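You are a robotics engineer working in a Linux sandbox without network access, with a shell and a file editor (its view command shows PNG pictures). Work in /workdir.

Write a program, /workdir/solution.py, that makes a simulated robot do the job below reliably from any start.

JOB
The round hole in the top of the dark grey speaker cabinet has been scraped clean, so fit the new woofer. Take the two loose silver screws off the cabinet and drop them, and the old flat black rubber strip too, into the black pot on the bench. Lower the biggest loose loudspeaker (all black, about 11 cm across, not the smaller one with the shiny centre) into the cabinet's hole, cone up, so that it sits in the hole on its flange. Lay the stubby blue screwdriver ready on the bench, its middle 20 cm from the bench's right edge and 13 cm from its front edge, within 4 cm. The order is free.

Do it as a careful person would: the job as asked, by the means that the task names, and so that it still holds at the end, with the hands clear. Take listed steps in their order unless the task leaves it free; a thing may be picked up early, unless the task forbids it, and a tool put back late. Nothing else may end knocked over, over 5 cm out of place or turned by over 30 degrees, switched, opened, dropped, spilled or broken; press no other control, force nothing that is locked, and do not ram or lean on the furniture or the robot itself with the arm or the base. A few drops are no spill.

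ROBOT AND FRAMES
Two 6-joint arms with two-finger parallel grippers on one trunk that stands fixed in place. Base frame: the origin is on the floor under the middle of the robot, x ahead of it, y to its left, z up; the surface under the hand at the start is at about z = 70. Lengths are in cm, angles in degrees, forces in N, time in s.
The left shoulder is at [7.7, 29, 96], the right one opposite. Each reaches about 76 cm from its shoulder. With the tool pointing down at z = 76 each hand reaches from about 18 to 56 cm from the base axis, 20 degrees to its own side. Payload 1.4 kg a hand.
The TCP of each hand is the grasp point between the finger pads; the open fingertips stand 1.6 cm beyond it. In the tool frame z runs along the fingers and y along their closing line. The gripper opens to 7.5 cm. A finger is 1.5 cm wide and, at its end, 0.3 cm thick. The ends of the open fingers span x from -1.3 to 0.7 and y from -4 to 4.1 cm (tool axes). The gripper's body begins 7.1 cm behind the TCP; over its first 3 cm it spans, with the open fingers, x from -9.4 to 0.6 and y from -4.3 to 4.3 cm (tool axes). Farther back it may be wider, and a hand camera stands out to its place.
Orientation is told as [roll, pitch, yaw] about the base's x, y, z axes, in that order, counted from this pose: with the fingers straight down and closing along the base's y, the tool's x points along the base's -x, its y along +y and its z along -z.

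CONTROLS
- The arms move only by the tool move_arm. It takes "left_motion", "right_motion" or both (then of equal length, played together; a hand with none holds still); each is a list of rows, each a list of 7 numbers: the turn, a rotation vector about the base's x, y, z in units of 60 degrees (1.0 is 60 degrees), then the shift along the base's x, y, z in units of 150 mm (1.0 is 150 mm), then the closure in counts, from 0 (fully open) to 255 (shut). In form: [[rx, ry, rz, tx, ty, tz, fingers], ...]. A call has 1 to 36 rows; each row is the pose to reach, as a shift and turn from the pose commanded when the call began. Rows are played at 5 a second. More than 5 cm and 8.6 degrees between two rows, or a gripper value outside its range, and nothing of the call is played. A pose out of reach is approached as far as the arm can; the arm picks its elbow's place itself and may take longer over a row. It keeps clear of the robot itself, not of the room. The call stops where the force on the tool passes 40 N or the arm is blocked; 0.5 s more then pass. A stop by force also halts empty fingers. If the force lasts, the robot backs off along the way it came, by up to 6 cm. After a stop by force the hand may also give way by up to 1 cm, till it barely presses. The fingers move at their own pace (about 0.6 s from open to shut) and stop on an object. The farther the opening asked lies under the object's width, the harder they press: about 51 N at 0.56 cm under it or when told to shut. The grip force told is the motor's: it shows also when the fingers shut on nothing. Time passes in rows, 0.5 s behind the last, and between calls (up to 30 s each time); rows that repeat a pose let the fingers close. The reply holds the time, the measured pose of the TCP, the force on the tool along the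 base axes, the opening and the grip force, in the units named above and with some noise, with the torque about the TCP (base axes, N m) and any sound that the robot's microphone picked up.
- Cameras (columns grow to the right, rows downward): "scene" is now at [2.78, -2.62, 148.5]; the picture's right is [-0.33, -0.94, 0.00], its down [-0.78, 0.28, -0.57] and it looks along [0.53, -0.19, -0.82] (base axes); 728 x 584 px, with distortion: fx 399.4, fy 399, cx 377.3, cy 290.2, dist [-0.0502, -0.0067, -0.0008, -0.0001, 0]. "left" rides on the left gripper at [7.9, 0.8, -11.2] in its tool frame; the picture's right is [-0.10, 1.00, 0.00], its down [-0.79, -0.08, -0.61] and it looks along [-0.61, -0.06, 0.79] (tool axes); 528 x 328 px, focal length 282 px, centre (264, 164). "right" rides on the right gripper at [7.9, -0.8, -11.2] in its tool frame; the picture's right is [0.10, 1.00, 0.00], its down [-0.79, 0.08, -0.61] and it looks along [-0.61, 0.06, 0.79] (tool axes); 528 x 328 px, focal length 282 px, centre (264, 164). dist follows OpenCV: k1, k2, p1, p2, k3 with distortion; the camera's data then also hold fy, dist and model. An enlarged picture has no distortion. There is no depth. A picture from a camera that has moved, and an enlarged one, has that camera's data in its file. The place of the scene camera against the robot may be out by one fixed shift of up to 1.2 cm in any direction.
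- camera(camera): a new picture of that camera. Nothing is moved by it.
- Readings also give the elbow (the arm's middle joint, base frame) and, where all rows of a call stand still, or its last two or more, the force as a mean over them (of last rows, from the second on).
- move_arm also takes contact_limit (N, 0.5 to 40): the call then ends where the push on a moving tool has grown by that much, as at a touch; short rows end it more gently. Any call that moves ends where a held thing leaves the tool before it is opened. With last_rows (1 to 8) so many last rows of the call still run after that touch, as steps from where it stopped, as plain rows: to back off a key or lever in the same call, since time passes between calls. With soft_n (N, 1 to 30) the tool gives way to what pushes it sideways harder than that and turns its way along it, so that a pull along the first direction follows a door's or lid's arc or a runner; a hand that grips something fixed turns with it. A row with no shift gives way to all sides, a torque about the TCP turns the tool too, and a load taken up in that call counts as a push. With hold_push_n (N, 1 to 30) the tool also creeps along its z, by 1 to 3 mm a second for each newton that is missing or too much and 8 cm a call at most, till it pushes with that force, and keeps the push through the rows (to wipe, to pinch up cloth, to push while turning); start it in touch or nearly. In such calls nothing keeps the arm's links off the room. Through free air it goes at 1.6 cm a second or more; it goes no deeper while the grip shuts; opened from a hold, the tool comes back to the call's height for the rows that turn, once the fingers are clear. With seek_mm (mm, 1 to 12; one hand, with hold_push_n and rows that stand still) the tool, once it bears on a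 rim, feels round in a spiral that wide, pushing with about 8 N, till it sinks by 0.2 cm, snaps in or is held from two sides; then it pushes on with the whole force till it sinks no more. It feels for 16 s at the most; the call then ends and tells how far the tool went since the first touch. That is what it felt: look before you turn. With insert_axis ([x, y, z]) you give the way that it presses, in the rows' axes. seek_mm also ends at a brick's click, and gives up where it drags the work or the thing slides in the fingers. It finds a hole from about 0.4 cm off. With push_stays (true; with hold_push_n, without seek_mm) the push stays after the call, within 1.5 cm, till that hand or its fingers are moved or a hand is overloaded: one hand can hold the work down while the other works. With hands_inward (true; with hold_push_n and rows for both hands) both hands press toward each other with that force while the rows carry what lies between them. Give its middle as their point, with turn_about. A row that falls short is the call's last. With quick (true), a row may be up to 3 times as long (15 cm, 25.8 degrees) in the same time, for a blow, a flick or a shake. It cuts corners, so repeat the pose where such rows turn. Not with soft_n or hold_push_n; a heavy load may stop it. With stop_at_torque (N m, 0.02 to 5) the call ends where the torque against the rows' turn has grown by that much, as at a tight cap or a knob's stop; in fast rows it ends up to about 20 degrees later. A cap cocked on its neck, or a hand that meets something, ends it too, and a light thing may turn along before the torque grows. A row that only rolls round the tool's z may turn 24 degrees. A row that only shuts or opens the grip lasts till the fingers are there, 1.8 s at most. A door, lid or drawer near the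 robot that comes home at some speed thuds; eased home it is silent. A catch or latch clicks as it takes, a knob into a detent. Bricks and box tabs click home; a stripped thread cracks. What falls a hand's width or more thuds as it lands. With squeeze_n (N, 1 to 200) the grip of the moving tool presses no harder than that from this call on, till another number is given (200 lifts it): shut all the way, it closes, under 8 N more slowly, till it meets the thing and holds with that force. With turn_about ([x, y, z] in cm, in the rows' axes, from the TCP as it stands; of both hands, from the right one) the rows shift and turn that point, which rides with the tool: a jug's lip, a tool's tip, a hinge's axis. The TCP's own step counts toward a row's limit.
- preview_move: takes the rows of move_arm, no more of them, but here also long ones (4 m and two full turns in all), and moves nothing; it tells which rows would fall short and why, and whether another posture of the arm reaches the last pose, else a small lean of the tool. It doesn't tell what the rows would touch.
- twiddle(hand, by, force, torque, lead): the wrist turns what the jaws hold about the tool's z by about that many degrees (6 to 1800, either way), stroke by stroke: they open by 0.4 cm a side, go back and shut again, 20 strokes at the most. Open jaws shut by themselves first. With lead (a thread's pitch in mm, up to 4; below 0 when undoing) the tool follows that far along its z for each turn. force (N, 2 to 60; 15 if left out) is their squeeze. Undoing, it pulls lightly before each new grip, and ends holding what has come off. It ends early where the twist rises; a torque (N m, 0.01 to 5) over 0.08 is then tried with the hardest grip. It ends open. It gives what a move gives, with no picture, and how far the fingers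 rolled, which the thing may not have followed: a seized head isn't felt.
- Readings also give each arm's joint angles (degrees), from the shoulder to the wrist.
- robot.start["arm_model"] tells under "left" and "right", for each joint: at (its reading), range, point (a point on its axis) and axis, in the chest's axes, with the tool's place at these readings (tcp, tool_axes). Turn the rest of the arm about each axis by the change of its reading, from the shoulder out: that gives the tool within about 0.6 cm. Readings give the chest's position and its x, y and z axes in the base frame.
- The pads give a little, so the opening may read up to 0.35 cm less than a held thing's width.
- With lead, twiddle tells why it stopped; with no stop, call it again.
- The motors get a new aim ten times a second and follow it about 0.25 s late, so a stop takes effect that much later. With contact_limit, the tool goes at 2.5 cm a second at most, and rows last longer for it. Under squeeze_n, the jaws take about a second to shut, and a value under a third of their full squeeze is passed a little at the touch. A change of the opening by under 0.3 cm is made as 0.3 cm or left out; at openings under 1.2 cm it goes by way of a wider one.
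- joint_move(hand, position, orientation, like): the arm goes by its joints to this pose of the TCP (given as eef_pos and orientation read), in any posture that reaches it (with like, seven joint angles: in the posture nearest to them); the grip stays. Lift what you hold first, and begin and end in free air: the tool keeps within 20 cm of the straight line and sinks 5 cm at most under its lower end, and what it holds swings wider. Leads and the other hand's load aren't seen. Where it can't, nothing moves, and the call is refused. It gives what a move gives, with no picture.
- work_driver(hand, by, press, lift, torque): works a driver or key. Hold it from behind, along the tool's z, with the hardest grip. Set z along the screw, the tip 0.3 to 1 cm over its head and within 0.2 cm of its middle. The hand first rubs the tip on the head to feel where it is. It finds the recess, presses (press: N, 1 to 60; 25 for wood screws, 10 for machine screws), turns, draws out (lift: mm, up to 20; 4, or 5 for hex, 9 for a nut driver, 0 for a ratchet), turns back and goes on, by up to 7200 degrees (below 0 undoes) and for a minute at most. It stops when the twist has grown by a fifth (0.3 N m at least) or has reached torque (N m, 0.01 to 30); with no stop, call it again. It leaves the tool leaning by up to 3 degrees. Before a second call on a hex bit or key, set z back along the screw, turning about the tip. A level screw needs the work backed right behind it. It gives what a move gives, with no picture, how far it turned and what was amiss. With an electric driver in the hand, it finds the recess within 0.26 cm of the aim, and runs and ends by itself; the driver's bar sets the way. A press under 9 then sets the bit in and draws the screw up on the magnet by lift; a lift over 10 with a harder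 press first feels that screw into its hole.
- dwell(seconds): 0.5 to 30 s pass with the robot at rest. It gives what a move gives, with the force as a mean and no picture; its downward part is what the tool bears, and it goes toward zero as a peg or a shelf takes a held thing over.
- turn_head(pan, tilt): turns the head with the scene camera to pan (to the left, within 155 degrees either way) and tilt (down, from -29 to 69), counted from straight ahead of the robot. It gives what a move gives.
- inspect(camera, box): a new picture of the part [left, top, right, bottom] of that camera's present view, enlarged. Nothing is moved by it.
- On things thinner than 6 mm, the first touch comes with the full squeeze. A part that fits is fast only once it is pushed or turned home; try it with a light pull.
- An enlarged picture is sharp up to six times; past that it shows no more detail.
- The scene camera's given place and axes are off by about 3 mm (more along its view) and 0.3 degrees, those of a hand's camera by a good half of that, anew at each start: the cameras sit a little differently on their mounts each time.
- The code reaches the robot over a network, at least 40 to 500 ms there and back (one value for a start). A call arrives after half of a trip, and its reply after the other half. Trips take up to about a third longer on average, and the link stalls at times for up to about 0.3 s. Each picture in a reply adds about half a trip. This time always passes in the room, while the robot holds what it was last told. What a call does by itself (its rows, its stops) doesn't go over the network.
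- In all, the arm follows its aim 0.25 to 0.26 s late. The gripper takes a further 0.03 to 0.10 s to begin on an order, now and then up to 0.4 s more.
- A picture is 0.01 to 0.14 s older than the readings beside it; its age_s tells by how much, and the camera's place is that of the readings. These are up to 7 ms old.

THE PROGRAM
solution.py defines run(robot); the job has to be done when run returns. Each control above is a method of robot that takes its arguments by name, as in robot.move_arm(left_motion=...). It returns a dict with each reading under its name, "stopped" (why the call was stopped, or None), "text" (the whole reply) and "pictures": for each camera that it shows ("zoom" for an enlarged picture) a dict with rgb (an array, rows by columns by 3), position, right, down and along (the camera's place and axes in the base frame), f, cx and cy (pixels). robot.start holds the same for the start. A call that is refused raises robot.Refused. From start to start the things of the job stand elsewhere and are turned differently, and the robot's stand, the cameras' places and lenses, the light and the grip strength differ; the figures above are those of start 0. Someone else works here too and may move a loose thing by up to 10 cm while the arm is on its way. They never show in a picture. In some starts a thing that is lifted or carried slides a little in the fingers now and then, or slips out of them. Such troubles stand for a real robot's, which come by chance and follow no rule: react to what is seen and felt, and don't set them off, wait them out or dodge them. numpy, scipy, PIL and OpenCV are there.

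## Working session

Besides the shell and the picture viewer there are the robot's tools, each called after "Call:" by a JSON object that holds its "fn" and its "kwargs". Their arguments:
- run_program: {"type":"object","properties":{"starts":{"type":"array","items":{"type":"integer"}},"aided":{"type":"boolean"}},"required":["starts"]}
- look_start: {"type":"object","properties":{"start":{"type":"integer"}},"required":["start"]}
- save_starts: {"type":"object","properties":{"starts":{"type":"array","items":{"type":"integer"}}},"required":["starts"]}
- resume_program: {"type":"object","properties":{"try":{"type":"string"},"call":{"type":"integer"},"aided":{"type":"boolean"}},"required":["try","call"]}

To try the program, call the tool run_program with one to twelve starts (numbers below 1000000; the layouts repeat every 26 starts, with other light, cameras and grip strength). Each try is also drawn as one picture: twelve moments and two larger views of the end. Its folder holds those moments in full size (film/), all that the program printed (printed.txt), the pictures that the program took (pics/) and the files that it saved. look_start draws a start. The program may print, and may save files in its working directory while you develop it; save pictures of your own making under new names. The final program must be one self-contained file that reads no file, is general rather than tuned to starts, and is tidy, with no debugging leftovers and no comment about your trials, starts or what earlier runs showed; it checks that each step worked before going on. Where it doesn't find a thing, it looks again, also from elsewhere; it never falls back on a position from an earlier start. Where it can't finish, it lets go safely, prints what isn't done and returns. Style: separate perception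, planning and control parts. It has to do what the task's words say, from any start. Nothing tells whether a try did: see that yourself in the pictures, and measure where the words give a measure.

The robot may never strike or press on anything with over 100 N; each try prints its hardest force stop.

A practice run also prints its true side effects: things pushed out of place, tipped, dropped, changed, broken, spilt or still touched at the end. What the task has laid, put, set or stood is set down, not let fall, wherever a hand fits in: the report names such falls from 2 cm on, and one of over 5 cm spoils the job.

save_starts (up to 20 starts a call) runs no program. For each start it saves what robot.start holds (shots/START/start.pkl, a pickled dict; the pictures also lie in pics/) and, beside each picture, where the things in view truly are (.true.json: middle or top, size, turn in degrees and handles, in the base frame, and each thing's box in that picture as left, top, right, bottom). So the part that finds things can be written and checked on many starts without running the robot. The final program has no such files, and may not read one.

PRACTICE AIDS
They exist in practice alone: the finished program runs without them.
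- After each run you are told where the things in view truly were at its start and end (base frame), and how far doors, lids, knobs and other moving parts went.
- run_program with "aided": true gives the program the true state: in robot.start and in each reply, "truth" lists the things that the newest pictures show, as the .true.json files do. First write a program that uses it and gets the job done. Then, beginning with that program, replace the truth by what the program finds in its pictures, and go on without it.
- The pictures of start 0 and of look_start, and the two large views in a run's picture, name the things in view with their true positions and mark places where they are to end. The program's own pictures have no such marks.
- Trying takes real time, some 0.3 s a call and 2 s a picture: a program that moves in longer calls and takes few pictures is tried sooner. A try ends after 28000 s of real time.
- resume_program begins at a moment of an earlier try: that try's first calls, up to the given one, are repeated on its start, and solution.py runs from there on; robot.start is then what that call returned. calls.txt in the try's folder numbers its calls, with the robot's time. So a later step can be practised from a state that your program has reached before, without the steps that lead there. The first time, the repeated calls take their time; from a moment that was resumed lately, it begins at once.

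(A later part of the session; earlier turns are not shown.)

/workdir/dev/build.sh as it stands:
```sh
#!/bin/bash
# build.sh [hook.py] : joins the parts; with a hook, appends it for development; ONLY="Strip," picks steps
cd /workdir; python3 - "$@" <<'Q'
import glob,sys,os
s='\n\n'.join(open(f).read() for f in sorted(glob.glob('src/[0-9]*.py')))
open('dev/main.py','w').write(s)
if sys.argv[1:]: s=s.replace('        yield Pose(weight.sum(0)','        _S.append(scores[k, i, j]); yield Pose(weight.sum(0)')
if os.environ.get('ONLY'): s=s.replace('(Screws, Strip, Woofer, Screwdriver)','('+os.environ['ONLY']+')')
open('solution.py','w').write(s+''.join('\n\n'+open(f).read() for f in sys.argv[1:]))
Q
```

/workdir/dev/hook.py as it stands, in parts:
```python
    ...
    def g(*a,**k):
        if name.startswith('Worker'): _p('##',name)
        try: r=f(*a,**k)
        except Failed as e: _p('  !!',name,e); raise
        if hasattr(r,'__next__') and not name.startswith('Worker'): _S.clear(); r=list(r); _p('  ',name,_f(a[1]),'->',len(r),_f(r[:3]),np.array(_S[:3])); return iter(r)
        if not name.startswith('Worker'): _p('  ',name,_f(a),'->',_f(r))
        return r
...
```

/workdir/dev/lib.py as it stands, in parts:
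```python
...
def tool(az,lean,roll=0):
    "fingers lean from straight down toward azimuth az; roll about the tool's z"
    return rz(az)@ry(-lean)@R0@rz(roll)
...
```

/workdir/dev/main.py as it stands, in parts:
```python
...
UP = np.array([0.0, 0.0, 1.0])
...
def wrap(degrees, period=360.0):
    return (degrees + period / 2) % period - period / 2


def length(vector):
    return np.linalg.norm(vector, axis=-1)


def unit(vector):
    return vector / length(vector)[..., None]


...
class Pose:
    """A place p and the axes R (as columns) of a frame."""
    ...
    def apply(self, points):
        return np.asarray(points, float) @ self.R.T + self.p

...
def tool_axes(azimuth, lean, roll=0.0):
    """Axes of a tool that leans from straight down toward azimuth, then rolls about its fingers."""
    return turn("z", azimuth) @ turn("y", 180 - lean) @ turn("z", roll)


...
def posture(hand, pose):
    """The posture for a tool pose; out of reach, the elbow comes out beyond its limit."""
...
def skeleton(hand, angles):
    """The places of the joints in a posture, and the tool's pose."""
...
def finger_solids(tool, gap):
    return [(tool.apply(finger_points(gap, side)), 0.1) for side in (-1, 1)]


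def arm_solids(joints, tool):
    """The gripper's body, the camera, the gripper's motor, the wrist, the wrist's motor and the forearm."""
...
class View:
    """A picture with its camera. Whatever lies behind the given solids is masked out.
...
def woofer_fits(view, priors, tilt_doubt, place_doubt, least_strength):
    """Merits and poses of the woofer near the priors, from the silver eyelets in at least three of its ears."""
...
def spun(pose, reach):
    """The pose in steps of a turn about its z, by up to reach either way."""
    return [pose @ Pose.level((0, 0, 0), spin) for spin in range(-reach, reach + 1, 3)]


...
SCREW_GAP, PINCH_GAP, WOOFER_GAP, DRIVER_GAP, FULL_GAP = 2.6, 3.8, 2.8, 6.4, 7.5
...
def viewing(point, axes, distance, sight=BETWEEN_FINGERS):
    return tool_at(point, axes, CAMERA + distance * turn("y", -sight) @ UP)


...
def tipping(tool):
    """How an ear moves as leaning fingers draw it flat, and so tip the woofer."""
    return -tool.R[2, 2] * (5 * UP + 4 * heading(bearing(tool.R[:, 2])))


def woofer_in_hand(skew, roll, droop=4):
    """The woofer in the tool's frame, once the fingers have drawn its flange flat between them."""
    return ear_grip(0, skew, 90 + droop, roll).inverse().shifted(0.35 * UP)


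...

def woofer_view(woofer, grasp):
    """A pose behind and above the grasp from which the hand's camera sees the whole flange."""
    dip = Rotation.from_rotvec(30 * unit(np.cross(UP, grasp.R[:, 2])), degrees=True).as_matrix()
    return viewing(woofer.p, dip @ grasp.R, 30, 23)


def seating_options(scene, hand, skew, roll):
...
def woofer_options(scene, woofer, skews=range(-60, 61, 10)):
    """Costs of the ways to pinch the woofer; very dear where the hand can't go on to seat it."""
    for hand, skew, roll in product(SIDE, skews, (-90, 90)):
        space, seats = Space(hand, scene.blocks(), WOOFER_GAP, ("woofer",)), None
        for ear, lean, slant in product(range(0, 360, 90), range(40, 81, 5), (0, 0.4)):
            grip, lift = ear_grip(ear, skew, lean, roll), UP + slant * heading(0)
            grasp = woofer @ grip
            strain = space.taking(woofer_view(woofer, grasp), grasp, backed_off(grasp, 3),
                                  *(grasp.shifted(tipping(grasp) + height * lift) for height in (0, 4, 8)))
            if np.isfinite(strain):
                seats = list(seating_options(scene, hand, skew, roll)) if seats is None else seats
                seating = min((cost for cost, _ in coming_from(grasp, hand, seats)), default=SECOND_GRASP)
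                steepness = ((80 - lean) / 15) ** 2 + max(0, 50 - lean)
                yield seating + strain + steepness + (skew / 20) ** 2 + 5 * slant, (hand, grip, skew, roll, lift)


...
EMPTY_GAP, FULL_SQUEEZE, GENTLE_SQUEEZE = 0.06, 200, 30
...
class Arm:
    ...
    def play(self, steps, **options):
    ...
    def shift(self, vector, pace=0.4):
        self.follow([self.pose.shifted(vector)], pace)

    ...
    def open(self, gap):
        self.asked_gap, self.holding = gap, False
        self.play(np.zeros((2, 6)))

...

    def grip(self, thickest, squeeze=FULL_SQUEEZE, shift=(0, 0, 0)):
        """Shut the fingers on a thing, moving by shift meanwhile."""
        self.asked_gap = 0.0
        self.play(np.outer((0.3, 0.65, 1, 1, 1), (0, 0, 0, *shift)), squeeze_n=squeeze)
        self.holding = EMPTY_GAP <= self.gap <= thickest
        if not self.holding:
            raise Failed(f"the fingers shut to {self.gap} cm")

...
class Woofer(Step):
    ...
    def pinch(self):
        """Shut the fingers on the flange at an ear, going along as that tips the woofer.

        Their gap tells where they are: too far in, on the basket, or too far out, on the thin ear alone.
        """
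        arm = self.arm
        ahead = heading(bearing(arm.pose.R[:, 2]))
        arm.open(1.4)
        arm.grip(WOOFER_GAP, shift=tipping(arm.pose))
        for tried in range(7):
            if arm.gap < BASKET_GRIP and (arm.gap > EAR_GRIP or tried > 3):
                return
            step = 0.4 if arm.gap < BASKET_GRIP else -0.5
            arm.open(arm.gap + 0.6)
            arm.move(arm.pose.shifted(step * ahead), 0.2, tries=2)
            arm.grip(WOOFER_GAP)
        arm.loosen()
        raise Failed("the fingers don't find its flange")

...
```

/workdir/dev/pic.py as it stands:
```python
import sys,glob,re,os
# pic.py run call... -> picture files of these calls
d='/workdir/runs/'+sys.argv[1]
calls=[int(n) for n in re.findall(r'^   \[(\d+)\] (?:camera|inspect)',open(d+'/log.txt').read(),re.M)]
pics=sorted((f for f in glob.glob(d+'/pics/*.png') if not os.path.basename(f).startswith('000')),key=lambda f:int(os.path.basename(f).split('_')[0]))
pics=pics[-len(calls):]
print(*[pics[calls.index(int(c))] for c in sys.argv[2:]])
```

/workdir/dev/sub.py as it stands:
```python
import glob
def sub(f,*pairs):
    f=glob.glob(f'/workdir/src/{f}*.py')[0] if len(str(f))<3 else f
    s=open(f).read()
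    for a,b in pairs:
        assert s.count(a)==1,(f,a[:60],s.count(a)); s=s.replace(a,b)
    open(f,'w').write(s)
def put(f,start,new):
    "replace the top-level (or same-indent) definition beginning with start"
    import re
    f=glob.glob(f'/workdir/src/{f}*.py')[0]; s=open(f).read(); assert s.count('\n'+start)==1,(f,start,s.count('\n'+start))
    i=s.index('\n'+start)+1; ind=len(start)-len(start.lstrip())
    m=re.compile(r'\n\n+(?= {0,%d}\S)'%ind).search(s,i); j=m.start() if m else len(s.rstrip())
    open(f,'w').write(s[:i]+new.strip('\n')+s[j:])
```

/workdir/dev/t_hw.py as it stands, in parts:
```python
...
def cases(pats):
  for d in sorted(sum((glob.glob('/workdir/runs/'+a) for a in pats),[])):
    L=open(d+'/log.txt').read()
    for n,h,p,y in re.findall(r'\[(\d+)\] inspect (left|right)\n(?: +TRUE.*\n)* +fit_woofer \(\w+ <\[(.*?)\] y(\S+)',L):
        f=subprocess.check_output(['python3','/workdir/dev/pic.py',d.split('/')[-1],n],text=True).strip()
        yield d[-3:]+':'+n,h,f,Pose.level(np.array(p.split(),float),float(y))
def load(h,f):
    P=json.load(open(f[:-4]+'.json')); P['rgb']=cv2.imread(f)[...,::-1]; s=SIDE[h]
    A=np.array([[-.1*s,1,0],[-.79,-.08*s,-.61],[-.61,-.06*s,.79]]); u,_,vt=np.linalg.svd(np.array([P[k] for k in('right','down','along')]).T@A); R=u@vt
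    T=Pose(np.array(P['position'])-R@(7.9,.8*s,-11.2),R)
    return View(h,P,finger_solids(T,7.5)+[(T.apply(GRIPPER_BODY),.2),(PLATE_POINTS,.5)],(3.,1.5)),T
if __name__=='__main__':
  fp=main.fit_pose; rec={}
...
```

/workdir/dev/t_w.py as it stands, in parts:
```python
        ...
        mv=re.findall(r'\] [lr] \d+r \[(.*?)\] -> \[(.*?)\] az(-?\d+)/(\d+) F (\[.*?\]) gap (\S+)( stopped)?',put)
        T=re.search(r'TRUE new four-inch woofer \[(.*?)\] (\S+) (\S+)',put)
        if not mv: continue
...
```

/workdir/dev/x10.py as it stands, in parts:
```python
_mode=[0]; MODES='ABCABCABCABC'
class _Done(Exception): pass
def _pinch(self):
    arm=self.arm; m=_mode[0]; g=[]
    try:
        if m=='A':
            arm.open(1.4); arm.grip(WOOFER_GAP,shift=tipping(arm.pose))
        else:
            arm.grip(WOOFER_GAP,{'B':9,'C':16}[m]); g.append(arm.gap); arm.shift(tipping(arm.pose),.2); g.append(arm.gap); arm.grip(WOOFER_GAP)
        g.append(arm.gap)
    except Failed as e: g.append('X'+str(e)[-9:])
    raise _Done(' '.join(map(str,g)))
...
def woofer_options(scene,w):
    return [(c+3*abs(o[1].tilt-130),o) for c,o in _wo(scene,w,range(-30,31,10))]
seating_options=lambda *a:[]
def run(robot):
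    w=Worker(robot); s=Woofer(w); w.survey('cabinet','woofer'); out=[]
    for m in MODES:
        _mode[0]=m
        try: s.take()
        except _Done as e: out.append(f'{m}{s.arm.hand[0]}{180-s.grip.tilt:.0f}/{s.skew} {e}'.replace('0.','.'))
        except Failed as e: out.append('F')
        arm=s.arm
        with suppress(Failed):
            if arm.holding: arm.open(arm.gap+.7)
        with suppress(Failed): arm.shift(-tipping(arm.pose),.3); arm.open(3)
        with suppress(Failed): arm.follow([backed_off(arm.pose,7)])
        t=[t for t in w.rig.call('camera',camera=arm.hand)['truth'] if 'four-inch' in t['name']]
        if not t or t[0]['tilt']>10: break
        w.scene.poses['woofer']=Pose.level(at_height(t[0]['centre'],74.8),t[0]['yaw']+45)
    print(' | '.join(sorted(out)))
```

View /tmp/m.png

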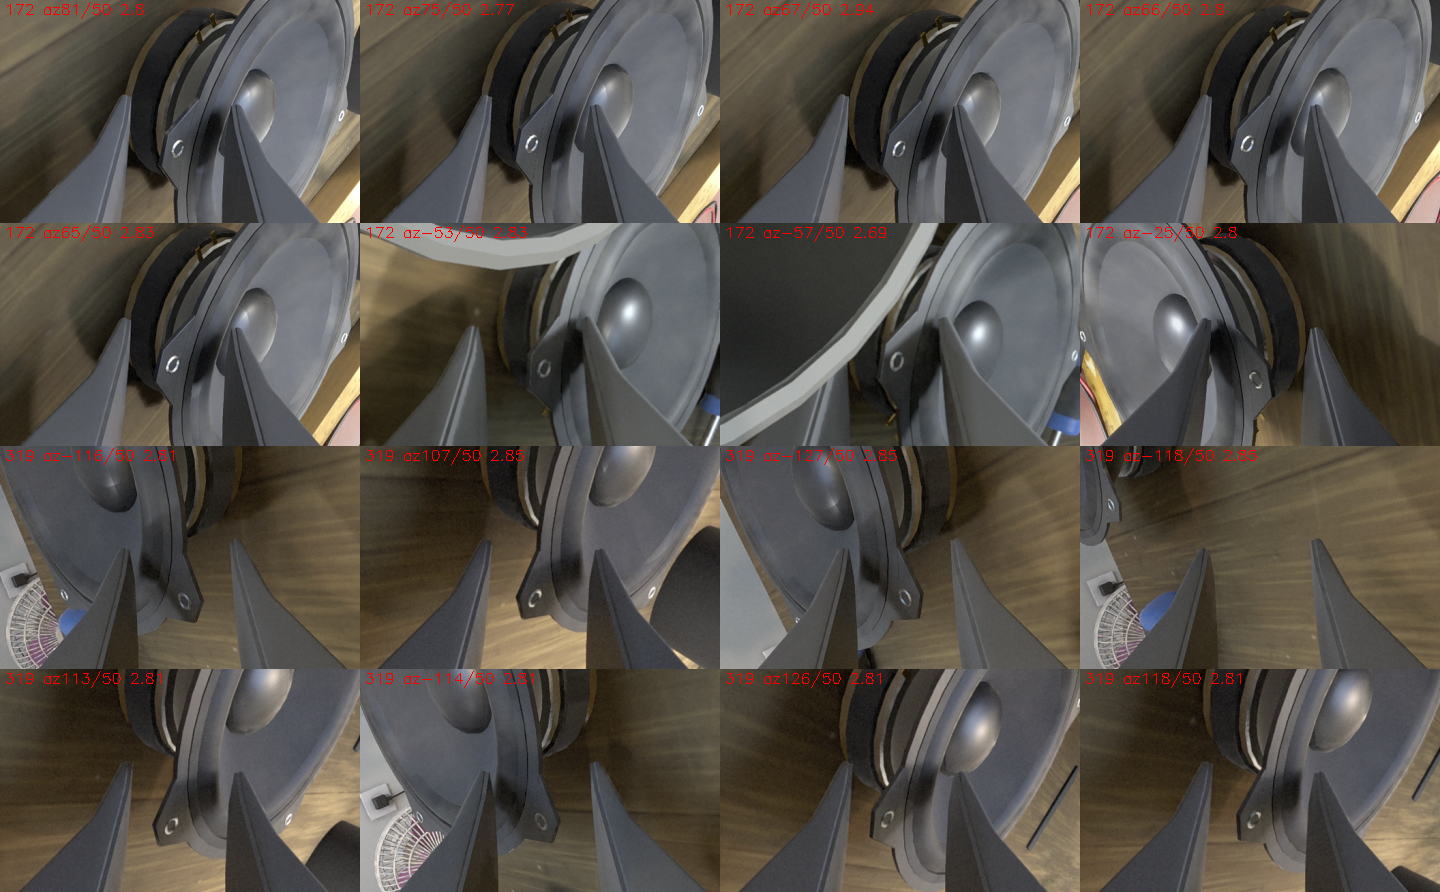

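```bash
cd /workdir; python - <<'E'
import sys; sys.path.insert(0,'dev')
from sub import *
put('3','def woofer_view','''
def woofer_view(woofer, grasp):
    """A pose behind the grasp, dipped no more than the hand's camera needs to see the top of the flange."""
    dip = Rotation.from_rotvec(max(0, 130 - grasp.tilt) * unit(np.cross(UP, grasp.R[:, 2])), degrees=True)
    return viewing(woofer.p, dip.as_matrix() @ grasp.R, 26, 23)
''')
sub('/workdir/dev/x10.py',("MODES='ABCABCABCABC'","MODES=[(m,l) for l in(50,50,45,40,60,70) for m in 'DE']"),
("m=_mode[0];","m=_mode[0][0];"),("abs(o[1].tilt-130)","abs(o[1].tilt-180+_mode[0][1])"),("f'{m}{s.arm","f'{m[0]}{s.arm"),
("arm.grip(WOOFER_GAP,{'B':9,'C':16}[m]); g.append(arm.gap); arm.shift(tipping(arm.pose),.2); g.append(arm.gap); arm.grip(WOOFER_GAP)",
"arm.shift(tipping(arm.pose)*{'D':1,'E':1.4}[m],.2); arm.grip(WOOFER_GAP)"))
E
ONLY="Woofer," bash dev/build.sh dev/hook.py dev/x10.py
```

```text
(no output)
```

Call:
{"fn": "run_program", "kwargs": {"starts": [319,172,316], "aided": true}}

```text
start 319: the program ran to its end; ended at 382 s after 180 calls; force stops 0; side effects: none; picture: runs/056_start319/film.png
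truly, at the start (base frame, cm): black rubber strip middle [22.7, 11.7, 70.1], turned -10.0 degrees; black pot top [37.7, 17.5, 70.4], turned 36.0 degrees; new four-inch woofer middle [28.0, -6.1, 72.4], turned -91.0 degrees; round woofer hole top [58.8, -8.7, 82.3], turned -54.0 degrees; stubby screwdriver middle [38.5, -18.1, 71.6], turned -27.0 degrees; repair bench top top [51.5, 34.8, 70.0], turned -90.0 degrees; low black pot middle [37.7, 17.5, 74.3], turned 36.0 degrees; pink repair ticket middle [49.0, -3.8, 70.1], its own corners [[50.1, -0.2, 70.0], [45.3, -3.8, 70.0], [47.9, -7.4, 70.0], [52.7, -3.9, 70.0]], 100% lying open; subwoofer cabinet middle [60.7, -7.3, 80.8], turned -54.0 degrees; terminal tag middle [56.4, 21.8, 75.1], turned -40.0 degrees; amplifier board middle [55.6, 29.7, 76.6], turned -90.0 degrees; three-inch woofer middle [59.9, 24.4, 76.7], turned -78.0 degrees
truly, at the end (base frame, cm): black rubber strip middle [22.7, 11.7, 70.1], turned -10.0 degrees; black pot top [37.7, 17.5, 70.4], turned 36.0 degrees; new four-inch woofer middle [29.9, -1.8, 72.4], turned -86.0 degrees; round woofer hole top [58.8, -8.7, 82.3], turned -54.0 degrees; stubby screwdriver middle [38.5, -18.1, 71.6], turned -27.0 degrees; low black pot middle [37.7, 17.5, 74.3], turned 36.0 degrees; pink repair ticket middle [49.0, -3.8, 70.1], its own corners [[50.1, -0.2, 70.0], [45.3, -3.8, 70.0], [47.9, -7.4, 70.0], [52.7, -3.9, 70.0]], 100% lying open; subwoofer cabinet middle [60.7, -7.3, 80.8], turned -54.0 degrees; square speaker box middle [60.5, 25.3, 72.6], turned -90.0 degrees; radio volume knob middle [54.1, 41.0, 80.6], turned to 0.0 degrees (shut 0.0, open 270.0); black flat screwdriver middle [68.3, -22.6, 72.9], turned -83.0 degrees; radio tuning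 knob middle [54.1, 43.3, 80.6], turned to 0.0 degrees (shut 0.0, open 270.0); small black driver middle [75.2, 20.5, 77.4], turned -110.0 degrees; radio tone knob middle [54.1, 45.6, 80.6], turned to 0.0 degrees (shut 0.0, open 270.0)
truly, parts that move: radio volume knob turns from 0 (shut) to 270 (open) degrees: 0 at the start, 0 to 0 on the way, 0 at the end; radio tone knob turns from 0 (shut) to 270 (open) degrees: 0 at the start, 0 to 0 on the way, 0 at the end; radio tuning knob turns from 0 (shut) to 270 (open) degrees: 0 at the start, 0 to 0 on the way, 0 at the end
Dl40/10 .19 | Dl45/0 .19 | Dl50/10 .19 | Dl50/20 .19 | Dr55/-30 .19 | Dr60/-30 .27 | El40/0 .19 | El45/-10 .15 | El45/10 .19 | El50/10 .19 | Er50/-30 .15 | Er60/-30 .19

start 172: the program ran to its end; ended at 386 s after 172 calls; force stops 0; side effects: none; picture: runs/056_start172/film.png
truly, at the start (base frame, cm): black rubber strip middle [31.3, 19.2, 70.1], turned -64.0 degrees; black pot top [44.4, 13.8, 70.4], turned -77.0 degrees; new four-inch woofer middle [35.0, -7.1, 72.4], turned -165.0 degrees; round woofer hole top [58.8, -8.7, 82.3], turned -54.0 degrees; stubby screwdriver middle [36.3, -18.2, 71.6], turned -178.0 degrees; repair bench top top [51.5, 34.8, 70.0], turned -90.0 degrees; low black pot middle [44.4, 13.8, 74.3], turned -77.0 degrees; terminal tag middle [56.4, 21.8, 75.1], turned -40.0 degrees; pink repair ticket middle [49.0, -3.8, 70.1], its own corners [[50.1, -0.2, 70.0], [45.3, -3.8, 70.0], [47.9, -7.4, 70.0], [52.7, -3.9, 70.0]], 100% lying open; subwoofer cabinet middle [60.7, -7.3, 80.8], turned -54.0 degrees; amplifier board middle [55.6, 29.7, 76.6], turned -90.0 degrees; three-inch woofer middle [59.9, 24.4, 76.7], turned -78.0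 degrees; short cream wire middle [60.9, 20.1, 75.1], turned -90.0 degrees; radio volume knob middle [54.1, 41.0, 80.6], turned to 0.0 degrees (shut 0.0, open 270.0); black speaker wire middle [60.9, 5.8, 72.4]; radio tuning knob middle [54.1, 43.3, 80.6], turned to 0.0 degrees (shut 0.0, open 270.0)
truly, at the end (base frame, cm): black rubber strip middle [31.3, 19.2, 70.1], turned -64.0 degrees; black pot top [44.4, 13.8, 70.4], turned -77.0 degrees; new four-inch woofer middle [35.3, -10.6, 72.4], turned -170.0 degrees; round woofer hole top [58.8, -8.7, 82.3], turned -54.0 degrees; stubby screwdriver middle [36.6, -18.4, 71.6], turned 172.0 degrees; repair bench top top [51.5, 34.8, 70.0], turned -90.0 degrees; soldering iron plug middle [35.0, -25.9, 61.2], turned 0.0 degrees; pink repair ticket middle [49.0, -3.8, 70.1], its own corners [[50.1, -0.2, 70.0], [45.3, -3.8, 70.0], [47.9, -7.4, 70.0], [52.7, -3.9, 70.0]], 100% lying open; subwoofer cabinet middle [60.7, -7.3, 80.8], turned -54.0 degrees; black flat screwdriver middle [68.3, -22.6, 72.9], turned -83.0 degrees; low black pot middle [44.4, 13.8, 74.3], turned -77.0 degrees; red speaker wire middle [60.9, 5.4, 72.3]; black speaker wire middle [60.9, 5.8, 72.4]; soldering iron cord middle [56.5, -27.7, 46.3]
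truly, parts that move: radio volume knob turns from 0 (shut) to 270 (open) degrees: 0 at the start, 0 to 0 on the way, 0 at the end; radio tuning knob turns from 0 (shut) to 270 (open) degrees: 0 at the start, 0 to 0 on the way, 0 at the end
Dr40/10 .17 | Dr45/30 .17 | Dr50/20 .17 | Dr50/20 .17 | Dr60/20 .17 | Dr60/30 .2 | El45/-30 .17 | Er40/20 .11 | Er50/20 .17 | Er50/30 .11 | Er55/20 .17 | Er60/30 .17

start 316: the program ran to its end; ended at 438 s after 176 calls; force stops 0; side effects: none; picture: runs/056_start316/film.png
truly, at the start (base frame, cm): black rubber strip middle [28.3, 14.1, 70.1], turned 75.0 degrees; new four-inch woofer middle [41.4, -0.1, 72.4], turned 154.0 degrees; round woofer hole top [68.8, -3.7, 82.3], turned -54.0 degrees; stubby screwdriver middle [45.9, -14.3, 71.6], turned -91.0 degrees; repair bench top top [61.5, 39.8, 70.0], turned -90.0 degrees; low black pot middle [47.5, 15.9, 74.3], turned 123.0 degrees; iron socket switch middle [27.2, -5.0, 61.1], turned to -12.0 degrees (shut -12.0, open 12.0); right bench drawer middle [42.5, 23.0, 59.7], slid to 0.0 (shut 0.0, open 28.0)
truly, at the end (base frame, cm): black rubber strip middle [28.3, 14.1, 70.1], turned 75.0 degrees; black pot top [47.5, 15.9, 70.4], turned 123.0 degrees; new four-inch woofer middle [40.0, -1.9, 72.4], turned 158.0 degrees; round woofer hole top [68.8, -3.7, 82.3], turned -54.0 degrees; stubby screwdriver middle [45.9, -14.3, 71.6], turned -91.0 degrees; low black pot middle [47.5, 15.9, 74.3], turned 123.0 degrees; iron socket switch middle [27.2, -5.0, 61.1], turned to -12.0 degrees (shut -12.0, open 12.0); right bench drawer middle [42.5, 23.0, 59.7], slid to 0.0 (shut 0.0, open 28.0); pink repair ticket middle [59.0, 1.2, 70.1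], its own corners [[60.1, 4.8, 70.0], [55.3, 1.2, 70.0], [57.9, -2.4, 70.0], [62.7, 1.1, 70.0]], 100% lying open; terminal tag middle [66.4, 26.8, 75.1], turned -40.0 degrees; black speaker wire middle [70.9, 10.8, 72.4]; red speaker wire middle [70.9, 10.4, 72.3]; subwoofer cabinet middle [70.7, -2.3, 80.8], turned -54.0 degrees; amplifier board middle [65.6, 34.7, 76.6], turned -90.0 degrees; three-inch woofer middle [69.9, 29.4, 76.7], turned -78.0 degrees; square speaker box middle [70.5, 30.3, 72.6], turned -90.0 degrees
truly, parts that move: iron socket switch turns from -12 (shut) to 12 (open) degrees: -12 at the start, -12 to -12 on the way, -12 at the end; right bench drawer slides from 0 (shut) to 280 (open) mm: 0 at the start, 0 to 0 on the way, 0 at the end; radio volume knob turns from 0 (shut) to 270 (open) degrees: 0 at the start, 0 to 0 on the way, 0 at the end; radio tuning knob turns from 0 (shut) to 270 (open) degrees: 0 at the start, 0 to 0 on the way, 0 at the end; radio tone knob turns from 0 (shut) to 270 (open) degrees: 0 at the start, 0 to 0 on the way, 0 at the end
Dl40/10 .15 | Dl45/0 .18 | Dl60/20 .22 | Dl65/10 .22 | Dr50/0 .26 | Dr50/10 .18 | El45/10 .18 | El50/10 .18 | El60/20 .18 | El65/10 .18 | Er40/-10 .18 | Er50/10 .18
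```

```bash
cd /workdir; python - <<'E'
import sys; sys.path.insert(0,'dev')
from sub import *
sub('6',('''"""Shut the fingers on the flange at an ear, going along as that tips the woofer.
''','''"""Tip the woofer with the lower finger under an ear, and shut the fingers on the flange there.
'''),('''        arm.open(1.4)
        arm.grip(WOOFER_GAP, shift=tipping(arm.pose))
''','''        arm.shift(tipping(arm.pose), 0.2)
        arm.grip(WOOFER_GAP)
'''))
sub('4',('''    def grip(self, thickest, squeeze=FULL_SQUEEZE, shift=(0, 0, 0)):
        """Shut the fingers on a thing, moving by shift meanwhile."""
        self.asked_gap = 0.0
        self.play(np.outer((0.3, 0.65, 1, 1, 1), (0, 0, 0, *shift)), squeeze_n=squeeze)
''','''    def grip(self, thickest, squeeze=FULL_SQUEEZE):
        self.asked_gap = 0.0
        self.play(np.zeros((5, 6)), squeeze_n=squeeze)
'''))
sub('3',('"""How an ear moves as leaning fingers draw it flat, and so tip the woofer."""','"""The shift that tips the woofer toward the slope of leaning fingers, which would squeeze a level flange out."""'),
(" + max(0, 50 - lean)\n","\n"))
E
bash dev/build.sh dev/hook.py
cat > dev/t_held.py <<'E'
import sys,time,pickle; sys.path.insert(0,'/workdir/dev')
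from t_hw import *
from multiprocessing import Pool
def sc(f):
    P=json.load(open(f[:-4]+'.json')); P['rgb']=cv2.imread(f)[...,::-1]; return P
def held_cases():
  for d in sorted(glob.glob('/workdir/runs/0[3-9]*')):
    if not os.path.exists(d+'/log.txt'): continue
    L=open(d+'/log.txt').read()
    for m in re.finditer(r'\] (.) \d+r .*-> \[([^\]]*)\] az(\S+)/(\S+) F \[.*\] gap (0\.[123]\d?) .*\n(?:.*(?:turn_head|camera|TRUE).*\n)*.*\[(\d+)\] inspect scene\n((?:.*TRUE.*\n)*)(?=.*fit_woofer)',L):
        t=re.findall(r'TRUE new four-inch woofer \[(.*?)\] (\S+) (\S+)',L[:m.end()]); p=re.findall(r'plan reach it \(\S+ \(\w+ <.*?> (\S+) (\S+?)[ )]',L[:m.start()])
        if not t or not p: continue
        f=subprocess.check_output(['python3','/workdir/dev/pic.py',d.split('/')[-1],m[6]],text=True).strip()
        if os.path.exists(f): yield d.split('/')[-1].replace('_start','/')+':'+m[6],f,{'l':'left','r':'right'}[m[1]],np.array(m[2].split(),float),float(m[3]),float(m[4]),int(p[-1][0]),int(p[-1][1]),np.array(eval(t[-1][0])),float(t[-1][1]),float(t[-1][2])
def one(c):
    name,f,h,p,az,lean,skew,roll,tp,ty,tt=c; tool=Pose(p,tool_axes(az,lean,roll)); j,_=skeleton(h,posture(h,tool))
    v=View('scene',sc(f),finger_solids(tool,.2)+arm_solids(j,tool),(.3,.7)); t=time.time()
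    G=[tool@woofer_in_hand(skew+s,roll,dr) for dr,s in product((6,16),(0,-35,35,-70,70))]
    F=sorted((x for g in G for x in woofer_fits(v,spun(g,45),3,1.,float(sys.argv[1]))),key=lambda x:-x[0])
    ok=lambda w:abs(wrap(w.yaw-ty-45,90))<5 and length((w.apply((0,0,-2.4))-tp)[:2])<1.8
    good=[m for m,w in F if ok(w)]; bad=[m for m,w in F if not ok(w)]
    return name,max(good,default=0),max(bad,default=0),time.time()-t,(F[0][1].apply((0,0,-2.4))-tp if F else np.zeros(3))
if __name__=='__main__':
    R=Pool().map(one,list(held_cases())); print(len(R),'time',np.mean([r[3] for r in R]),'err sd',np.std([r[4] for r in R],0),np.mean([r[4] for r in R],0))
    print(' '.join(f'{r[0]} {r[1]:.1f}/{r[2]:.1f}' for r in sorted(R,key=lambda r:r[1]-r[2])[:14])); print(np.percentile([r[1] for r in R],[5,25,50]),np.percentile([r[2] for r in R],[50,75,95,100]))
E
python dev/t_held.py 0.25
```

```text
82 time 1.9141058601984164 err sd [1.11 1.09 1.07] [-0.47  0.14  0.03]
050/172:127 0.0/0.7 049/188:126 0.0/0.7 047/185:20 0.0/0.6 032/117:116 0.0/0.5 042/149:169 0.0/0.4 040/146:118 0.0/0.4 049/236:125 0.0/0.3 049/189:185 1.1/1.3 042/154:184 0.8/1.0 052/317:125 0.0/0.1 036/134:134 0.0/0.0 049/262:415 0.0/0.0 032/110:135 0.8/0.7 050/154:89 1.1/1.1
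[0.   1.02 1.37] [0.72 0.99 1.28 1.4 ]
```

```bash
cd /workdir; wc -l src/*; cat src/6_job.py
```

```text
  228 src/1_geometry.py
  471 src/2_perception.py
  382 src/3_planning.py
  178 src/4_control.py
  105 src/5_skills.py
  392 src/6_job.py
 1756 total
# --------------------------------------------------------------------------
# The job
# --------------------------------------------------------------------------

SCREW_COUNT = 2
EAR_GRIP, BASKET_GRIP = 0.145, 0.45      # on the woofer's flange, the fingers' gap reads between these
DRIVER_PLACE, DRIVER_TOLERANCE = {"front edge": 13.0, "right edge": 20.0}, 2.0


class Step:
    """A step of the job: a thing is taken and put in its place until a look shows that it is done."""
    name = aim = ""
    attempts = 4
    outline = np.linspace((-4, 0, 0), (4, 0, 0), 5)     # holds whatever is laid on the bench, in its frame

    def __init__(self, worker):
        self.worker, self.rig, self.scene = worker, worker.rig, worker.scene
        self.arm, self.failures = None, 0
        self.origin, self.grip = None, None     # where the thing was taken from, and the tool's pose in its frame

    def finish(self):
        """Tells whether the step is done in the end."""
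        try:
            for _ in range(self.attempts):
                if self.done():
                    return True
                self.attempt()
            return self.done()
        except Failed as trouble:
            print(f"{self.name}: {trouble}")
            return False

    def attempt(self):
        self.arm = None
        try:
            self.act()
        except Failed as trouble:
            if not self.arm:        # no hand can get at it as things stand
                raise
            print(f"{self.name}: {trouble}")
            self.failures += 1
            self.let_go()

    def act(self):
        self.take()
        for _ in range(2):
            try:
                return self.put()
            except Failed as trouble:
                if not self.arm.holding:
                    raise
                print(f"{self.name}: {trouble}")
                self.arm.lift(7)
        return self.put()

    def let_go(self):
        """Leave the hand empty and clear, whatever it was doing."""
        for _ in range(3):
            with suppress(Failed):
                if self.arm and self.arm.holding:
                    self.set_down()
                elif self.arm:
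                    self.withdraw()
                return

    def choose(self, options):
        """The best way to take the thing; after repeated failures, one of the next best."""
        chance, spread = np.random.default_rng(self.failures), 2.0 * (self.failures > 1)
        return cheapest(((cost + spread * chance.random(), way) for cost, way in options), "reach it")

    def close_in(self, gap):
        """Look at the thing with the hand's camera, and return the grasp as that camera sees it."""
        known, pattern = self.scene.poses[self.name], ON_BENCH[self.name]
        self.worker.travel(self.arm, viewing(known.p, (known @ self.grip).R, CLOSE_VIEW))
        for seen in find_on_bench(self.rig.look(self.arm.hand), pattern, known.p, 4.5):
            spin = wrap(seen.yaw - known.yaw, pattern.period)
            if abs(spin) < 25:
                self.origin = Pose.level(seen.p, known.yaw + spin)
                self.arm.open(gap)
                return self.origin @ self.grip
        raise Failed("it is not where it was")

    def withdraw(self):
        self.arm.loosen()
        self.arm.lift(5)

    def space(self):
        return Space(self.arm.hand, self.scene.blocks(), self.arm.gap + 2, ("bench", self.name))

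    def resting_options(self):
        return [(cost + length(spot - self.origin.p) / 20, pose) for spot in self.scene.free_spots()
                for cost, pose in laying_options(self.space(), self.origin, self.grip, spot)]

    def set_down(self):
        self.lay(cheapest(self.resting_options(), "set it down"))

    def lay(self, pose):
        arm = self.arm
        space = replace(self.space(), load=((self.grip.inverse().apply(self.outline), 2.0),))
        arm.follow(space.low_route(arm.pose, (pose @ self.grip).shifted(3.5 * UP)), 0.6)
        arm.move((pose @ self.grip).shifted(2 * UP), 0.3)
        arm.touch()
        arm.open(arm.gap + 2)
        self.scene.poses[self.name] = pose
        arm.shift(7 * UP, 0.3)


class IntoPot(Step):
    """Something is dropped into the pot. It counts once the fingers have let it go inside the rim."""
    dropped = 0
    drop_lean, drop_point = 30, FINGERTIP
    pot_lost = False

    def pinch_up(self, places):
        """Take a thin thing off the bench, at one of the places along it, with the fingertips on the wood."""
        hand, self.grip = self.choose(pinching_options(self.scene, self.scene.poses[self.name], places))
        arm = self.arm = self.worker.ready(hand)
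        arm.move(self.close_in(PINCH_GAP).shifted(2 * UP), 0.3)
        arm.grip_on_ground(1.8, GENTLE_SQUEEZE)
        arm.lift(6)

    def put(self):
        arm = self.arm
        if self.pot_lost:
            self.worker.survey("pot")
        pot = self.scene.poses["pot"]
        axes = cheapest(drop_options(self.scene, arm.hand, self.drop_lean), "reach the pot")
        self.worker.travel(arm, over_pot(pot, axes))
        for height in (3, -2):
            pot = fit_ring(self.rig.look(arm.hand), pot, POT_RING, reach=4.5)
            self.pot_lost = not pot
            if self.pot_lost:
                raise Failed("the pot is not where it was")
            pot = arm.level(pot, pot.yaw)
            arm.move(tool_at(pot.p + height * UP, axes, self.drop_point), 0.6, tries=1)
        arm.open(arm.gap + 1.5)
        self.dropped += 1
        arm.shift(9 * UP)


class Screws(IntoPot):
    name, aim, attempts = "screw", "both screws in the pot", 7
    loose = ()

    def done(self):
        self.worker.survey("pot", *{"cabinet"} - set(self.scene.poses))
        cabinet = self.scene.poses["cabinet"]
        view = self.worker.inspect(cabinet.p, 13)
        self.loose = [screw for screw in screws_on_cabinet(view, cabinet, SHINING_SCREW) if screw.upright]
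        if self.dropped >= SCREW_COUNT:
            return not self.loose
        self.loose = self.loose or screws_on_cabinet(view, cabinet, SCREW_ON_PANEL)
        if not self.loose:
            self.worker.survey(self.name)
        return False

    def take(self):
        if self.loose:
            self.take_from_cabinet()
        else:
            self.pinch_up((0,))

    def take_from_cabinet(self):
        cabinet, screw = self.scene.poses["cabinet"], self.loose[0]
        hand, axes = self.choose(screw_options(self.scene, cabinet, self.loose, SIDE))
        arm = self.arm = self.worker.ready(hand, SCREW_GAP)
        self.worker.travel(arm, plan_overlook(self.scene, hand, cabinet.apply(screw.head / 2), bearing(axes[:, 2]), 28))
        seen = fit_ring(self.rig.look_closely(hand, cabinet.p, 9), cabinet, HOLE_RING, reach=4.5)
        if not seen:
            raise Failed("the cabinet is not where it was")
        cabinet = arm.level(seen, seen.yaw)
        _, axes = self.choose(screw_options(self.scene, cabinet, self.loose, [hand]))
        head = self.sight(cabinet, screw.head, axes) if screw.upright else None
        if head is None:
            slide = 0.8 * at_height(axes[:, 2], 0)      # leaning fingers slide on by this much as they touch
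            arm.move(screw_grasp(cabinet.apply(screw.lying.p), axes, SCREW_RADIUS).shifted(1.3 * UP - slide), 0.2)
            arm.touch()
        else:
            arm.move(screw_grasp(head, axes, HEAD_DEPTH).shifted(2 * UP), 0.2)
            arm.move(screw_grasp(head, axes, HEAD_DEPTH), 0.25, pace=0.15, tries=2)
        arm.grip(1.6)
        self.origin, self.grip = Pose.level(at_height(arm.pose.p, BENCH_Z)), tool_at(UP, axes, FINGER_CORNER)
        arm.lift(5)
        arm.shift(-10 * heading(self.scene.bench.yaw), 0.6)     # away from the hole

    def sight(self, cabinet, place, axes):
        """Where the head of a screw is that should stand at a place in the cabinet's frame, or None."""
        self.arm.move(screw_view(self.arm.hand, cabinet.apply(place), axes), 0.6)
        seen = fit_ring(self.rig.look(self.arm.hand), cabinet, HOLE_RING)
        if seen and length(seen.p - cabinet.p) < 1:
            cabinet = seen
        view = self.rig.look_closely(self.arm.hand, cabinet.apply(place), 3)
        head = sight_screw(view, cabinet.apply(place), 1.5)
        if head is None:
            return None
        cabinet = cabinet @ Pose.level((0, 0, 0), bearing(cabinet.local(head)) - bearing(place))
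        return view.origin + unit(head - view.origin) * length(cabinet.apply(place) - view.origin)


class Strip(IntoPot):
    name, aim = "strip", "the rubber strip in the pot"

    def done(self):
        return self.name not in self.worker.survey("pot", *([] if self.dropped else [self.name]))

    def take(self):
        self.pinch_up((-2, 0, 2))
        self.drop_lean = np.clip(40 - np.degrees(np.arcsin(self.grip.R[2, 0])), 30, 50)     # to go in end first
        self.drop_point = (FINGERTIP + self.grip.inverse().p) / 2


class Woofer(Step):
    name, aim, attempts = "woofer", "the woofer in the cabinet's hole", 5
    skew = roll = azimuth = 0       # of the hand that holds it
    lifted = askew = False

    def done(self):
        if self.lifted:
            self.worker.park()
            cabinet = self.scene.poses["cabinet"]
            view = self.worker.inspect(cabinet.p, 11)
            seen = fit_woofer(view, spun(cabinet.shifted(0.3 * UP), 45), 4)
            if seen and length(seen.p - cabinet.p) < 1.5 and seen.tilt < 5:
                return True
            self.askew = hole_filling(view, cabinet) > 0.3 and not self.askew
        if not self.askew:
            self.worker.survey("cabinet", self.name)
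        return False

    def act(self):
        if self.askew:      # where it tips out of the fingers, its magnet lands on the rim on the hand's side
            self.push(nudging_options(self.scene, self.azimuth))
        elif toppled(self.scene.poses[self.name]):
            self.push(righting_options(self.scene, self.scene.poses[self.name]))
        else:
            super().act()

    def take(self):
        woofer = self.origin = self.scene.poses[self.name]
        hand, self.grip, self.skew, self.roll, lift = self.choose(woofer_options(self.scene, woofer))
        arm = self.arm = self.worker.ready(hand)
        self.worker.travel(arm, woofer_view(woofer, woofer @ self.grip))
        grasp = arm.level(self.find(woofer), woofer.yaw) @ self.grip
        grasp = Pose(arm.as_read(grasp).p, grasp.R)     # the joints are to keep to their planned angles
        arm.open(WOOFER_GAP)
        self.worker.travel(arm, backed_off(grasp, 3), 0.6)
        arm.settle(backed_off(grasp, 3), 0.3)
        arm.move(grasp, 0.3, pace=0.2, tries=2)
        self.pinch()
        del self.scene.poses[self.name]
        self.lifted = True
        arm.shift(13 * lift, 0.3)

    def find(self, woofer):
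        """The woofer as the hand's camera sees it. A fingertip may hide an eyelet, so in doubt it looks twice."""
        arm = self.arm
        seen = seek_woofer(self.rig.look_closely(arm.hand, woofer.p, 11), woofer)
        if not seen or length(woofer.step_to(seen)[:3]) > 8:
            arm.follow([arm.pose @ Pose(np.zeros(3), turn("y", -4))])
            seen = seek_woofer(self.rig.look_closely(arm.hand, woofer.p, 11), woofer)
        if not seen:
            raise Failed("it is not where it was")
        return seen

    def pinch(self):
        """Tip the woofer with the lower finger under an ear, and shut the fingers on the flange there.

        Their gap tells where they are: too far in, on the basket, or too far out, on the thin ear alone.
        """
        arm = self.arm
        ahead = heading(bearing(arm.pose.R[:, 2]))
        arm.shift(tipping(arm.pose), 0.2)
        arm.grip(WOOFER_GAP)
        for tried in range(7):
            if arm.gap < BASKET_GRIP and (arm.gap > EAR_GRIP or tried > 3):
                return
            step = 0.4 if arm.gap < BASKET_GRIP else -0.5
            arm.open(arm.gap + 0.6)
            arm.move(arm.pose.shifted(step * ahead), 0.2, tries=2)
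            arm.grip(WOOFER_GAP)
        arm.loosen()
        raise Failed("the fingers don't find its flange")

    def sight(self):
        """The woofer's pose in the tool's frame, as the head camera sees it: it may have slid in the fingers."""
        tool, expected = self.arm.pose, woofer_in_hand(self.skew, self.roll)
        view = self.worker.inspect(tool.apply(expected.p), 11)
        for droop, swivel in product((4, 16), (0, -35, 35, -70, 70)):
            priors = [tool @ woofer_in_hand(self.skew + swivel + spin, self.roll, droop + nod)
                      for spin, nod in product(range(-18, 19, 3), (-4, 0, 4))]
            seen = fit_woofer(view, priors, tilt_doubt=2, place_doubt=0.7)
            if seen:
                self.skew += swivel - wrap(seen.yaw - priors[len(priors) // 2].yaw)
                return tool.inverse() @ seen
        return expected

    def hover(self):
        """Bring the woofer over the hole. Returns the tool's axes for seating it, and its pose in the tool's frame."""
        arm, load = self.arm, woofer_load(self.skew, self.roll)
        seats = seating_options(self.scene, arm.hand, self.skew, self.roll)
        above = cheapest(coming_from(arm.pose, arm.hand, seats), "seat it from this grasp").shifted(HOVER * UP)
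        self.azimuth = bearing(above.apply(woofer_in_hand(self.skew, self.roll).p) - above.p)
        self.worker.travel(arm, plan_showing(self.scene, arm.hand, above, load), 0.5, load)
        held = self.sight()
        if length((arm.pose.p - above.p)[:2]) > 6:
            self.worker.travel(arm, above, 0.5, load)
        return above.R, held

    def put(self):
        arm, skew = self.arm, self.skew
        if not any(seating_options(self.scene, arm.hand, skew, self.roll)):
            self.set_down()
            return
        axes, held = self.hover()
        if abs(self.skew - skew) > 15:
            axes, held = self.hover()
        for height, depth in ((10, 4), (6.5, 4), (3.5, 2), (1.2, 0)):   # centre the part that is to pass the rim
            goal = tool_at(self.scene.poses["cabinet"].p + (height - depth) * UP, axes, held.apply(-depth * UP))
            arm.move(goal, 0.4, pace=0.2, tries=1)
            if length(arm.pose.p - goal.p) > 2:
                raise Failed("it does not go down into the hole")
        self.release()

    def push(self, options):
        hand, (above, outside, inside) = self.choose(options)
        arm = self.arm = self.worker.ready(hand, 0.0)
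        self.worker.travel(arm, above)
        arm.move(outside, 0.4)
        arm.follow([inside], 0.1)
        arm.follow([outside, above], 0.15)

    def release(self):
        """Lower the hand till it bears no weight, and slide the fingers off the ear."""
        arm = self.arm
        arm.shift(-3.2 * UP, 0.15)
        arm.open(1.3)
        back = -unit(at_height(arm.pose.R[:, 2], 0))
        arm.shift(4 * back, 0.08)
        arm.shift(6 * UP + back)

    def withdraw(self):
        self.arm.loosen()
        self.arm.follow([backed_off(self.arm.pose, 3), backed_off(self.arm.pose, 4).shifted(3 * UP)], 0.4)

    def set_down(self):
        """Stand the woofer where it is easy to take to the cabinet."""
        def options():
            for cost, pose in ranked(self.resting_options())[:60:3]:
                ways = woofer_options(self.scene, pose, skews=(-20, 0, 20))
                yield cost + min((cost for cost, _ in ways), default=2 * SECOND_GRASP), pose

        arm, pose = self.arm, cheapest(options(), "set it down")
        self.worker.travel(arm, (pose @ self.grip).shifted(10 * UP), 0.5, woofer_load(self.skew, self.roll))
        arm.move((pose @ self.grip).shifted(3.5 * UP), 1.0, pace=0.2, tries=1)
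        self.scene.poses[self.name] = pose
        self.release()


class Screwdriver(Step):
    name, aim = "screwdriver", "the screwdriver in its place on the bench"
    offset = None       # from where the survey saw the screwdriver to where the hand found it

    def done(self):
        self.worker.survey(*EDGES, self.name)
        return length((self.scene.poses[self.name].p - self.scene.bench.point(DRIVER_PLACE))[:2]) < DRIVER_TOLERANCE

    def take(self):
        driver = self.scene.poses[self.name]
        hand, self.grip = self.choose(screwdriver_options(self.scene, driver, self.scene.bench.point(DRIVER_PLACE)))
        arm = self.arm = self.worker.ready(hand)
        grasp = self.close_in(DRIVER_GAP)
        self.offset = self.origin.p - driver.p
        arm.move(backed_off(grasp, 4), 0.3)
        arm.move(backed_off(grasp, 1), 0.5, pace=0.2, tries=1)
        arm.grip_on_ground(4.4)
        del self.scene.poses[self.name]
        arm.move(backed_off(grasp, 4), 1.0, tries=2)

    def put(self):
        goal = self.scene.bench.point(DRIVER_PLACE) + self.offset
        self.lay(cheapest(laying_options(self.space(), self.origin, self.grip, goal), "lay it in its place"))


def run(robot):
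    worker = Worker(robot)
    steps = [step(worker) for step in (Screws, Strip, Woofer, Screwdriver)]
    for _ in range(3):
        steps = [step for step in steps if not step.finish()]
    with suppress(Failed):
        worker.park()
    for step in steps:
        print("Not done:", step.aim)
```

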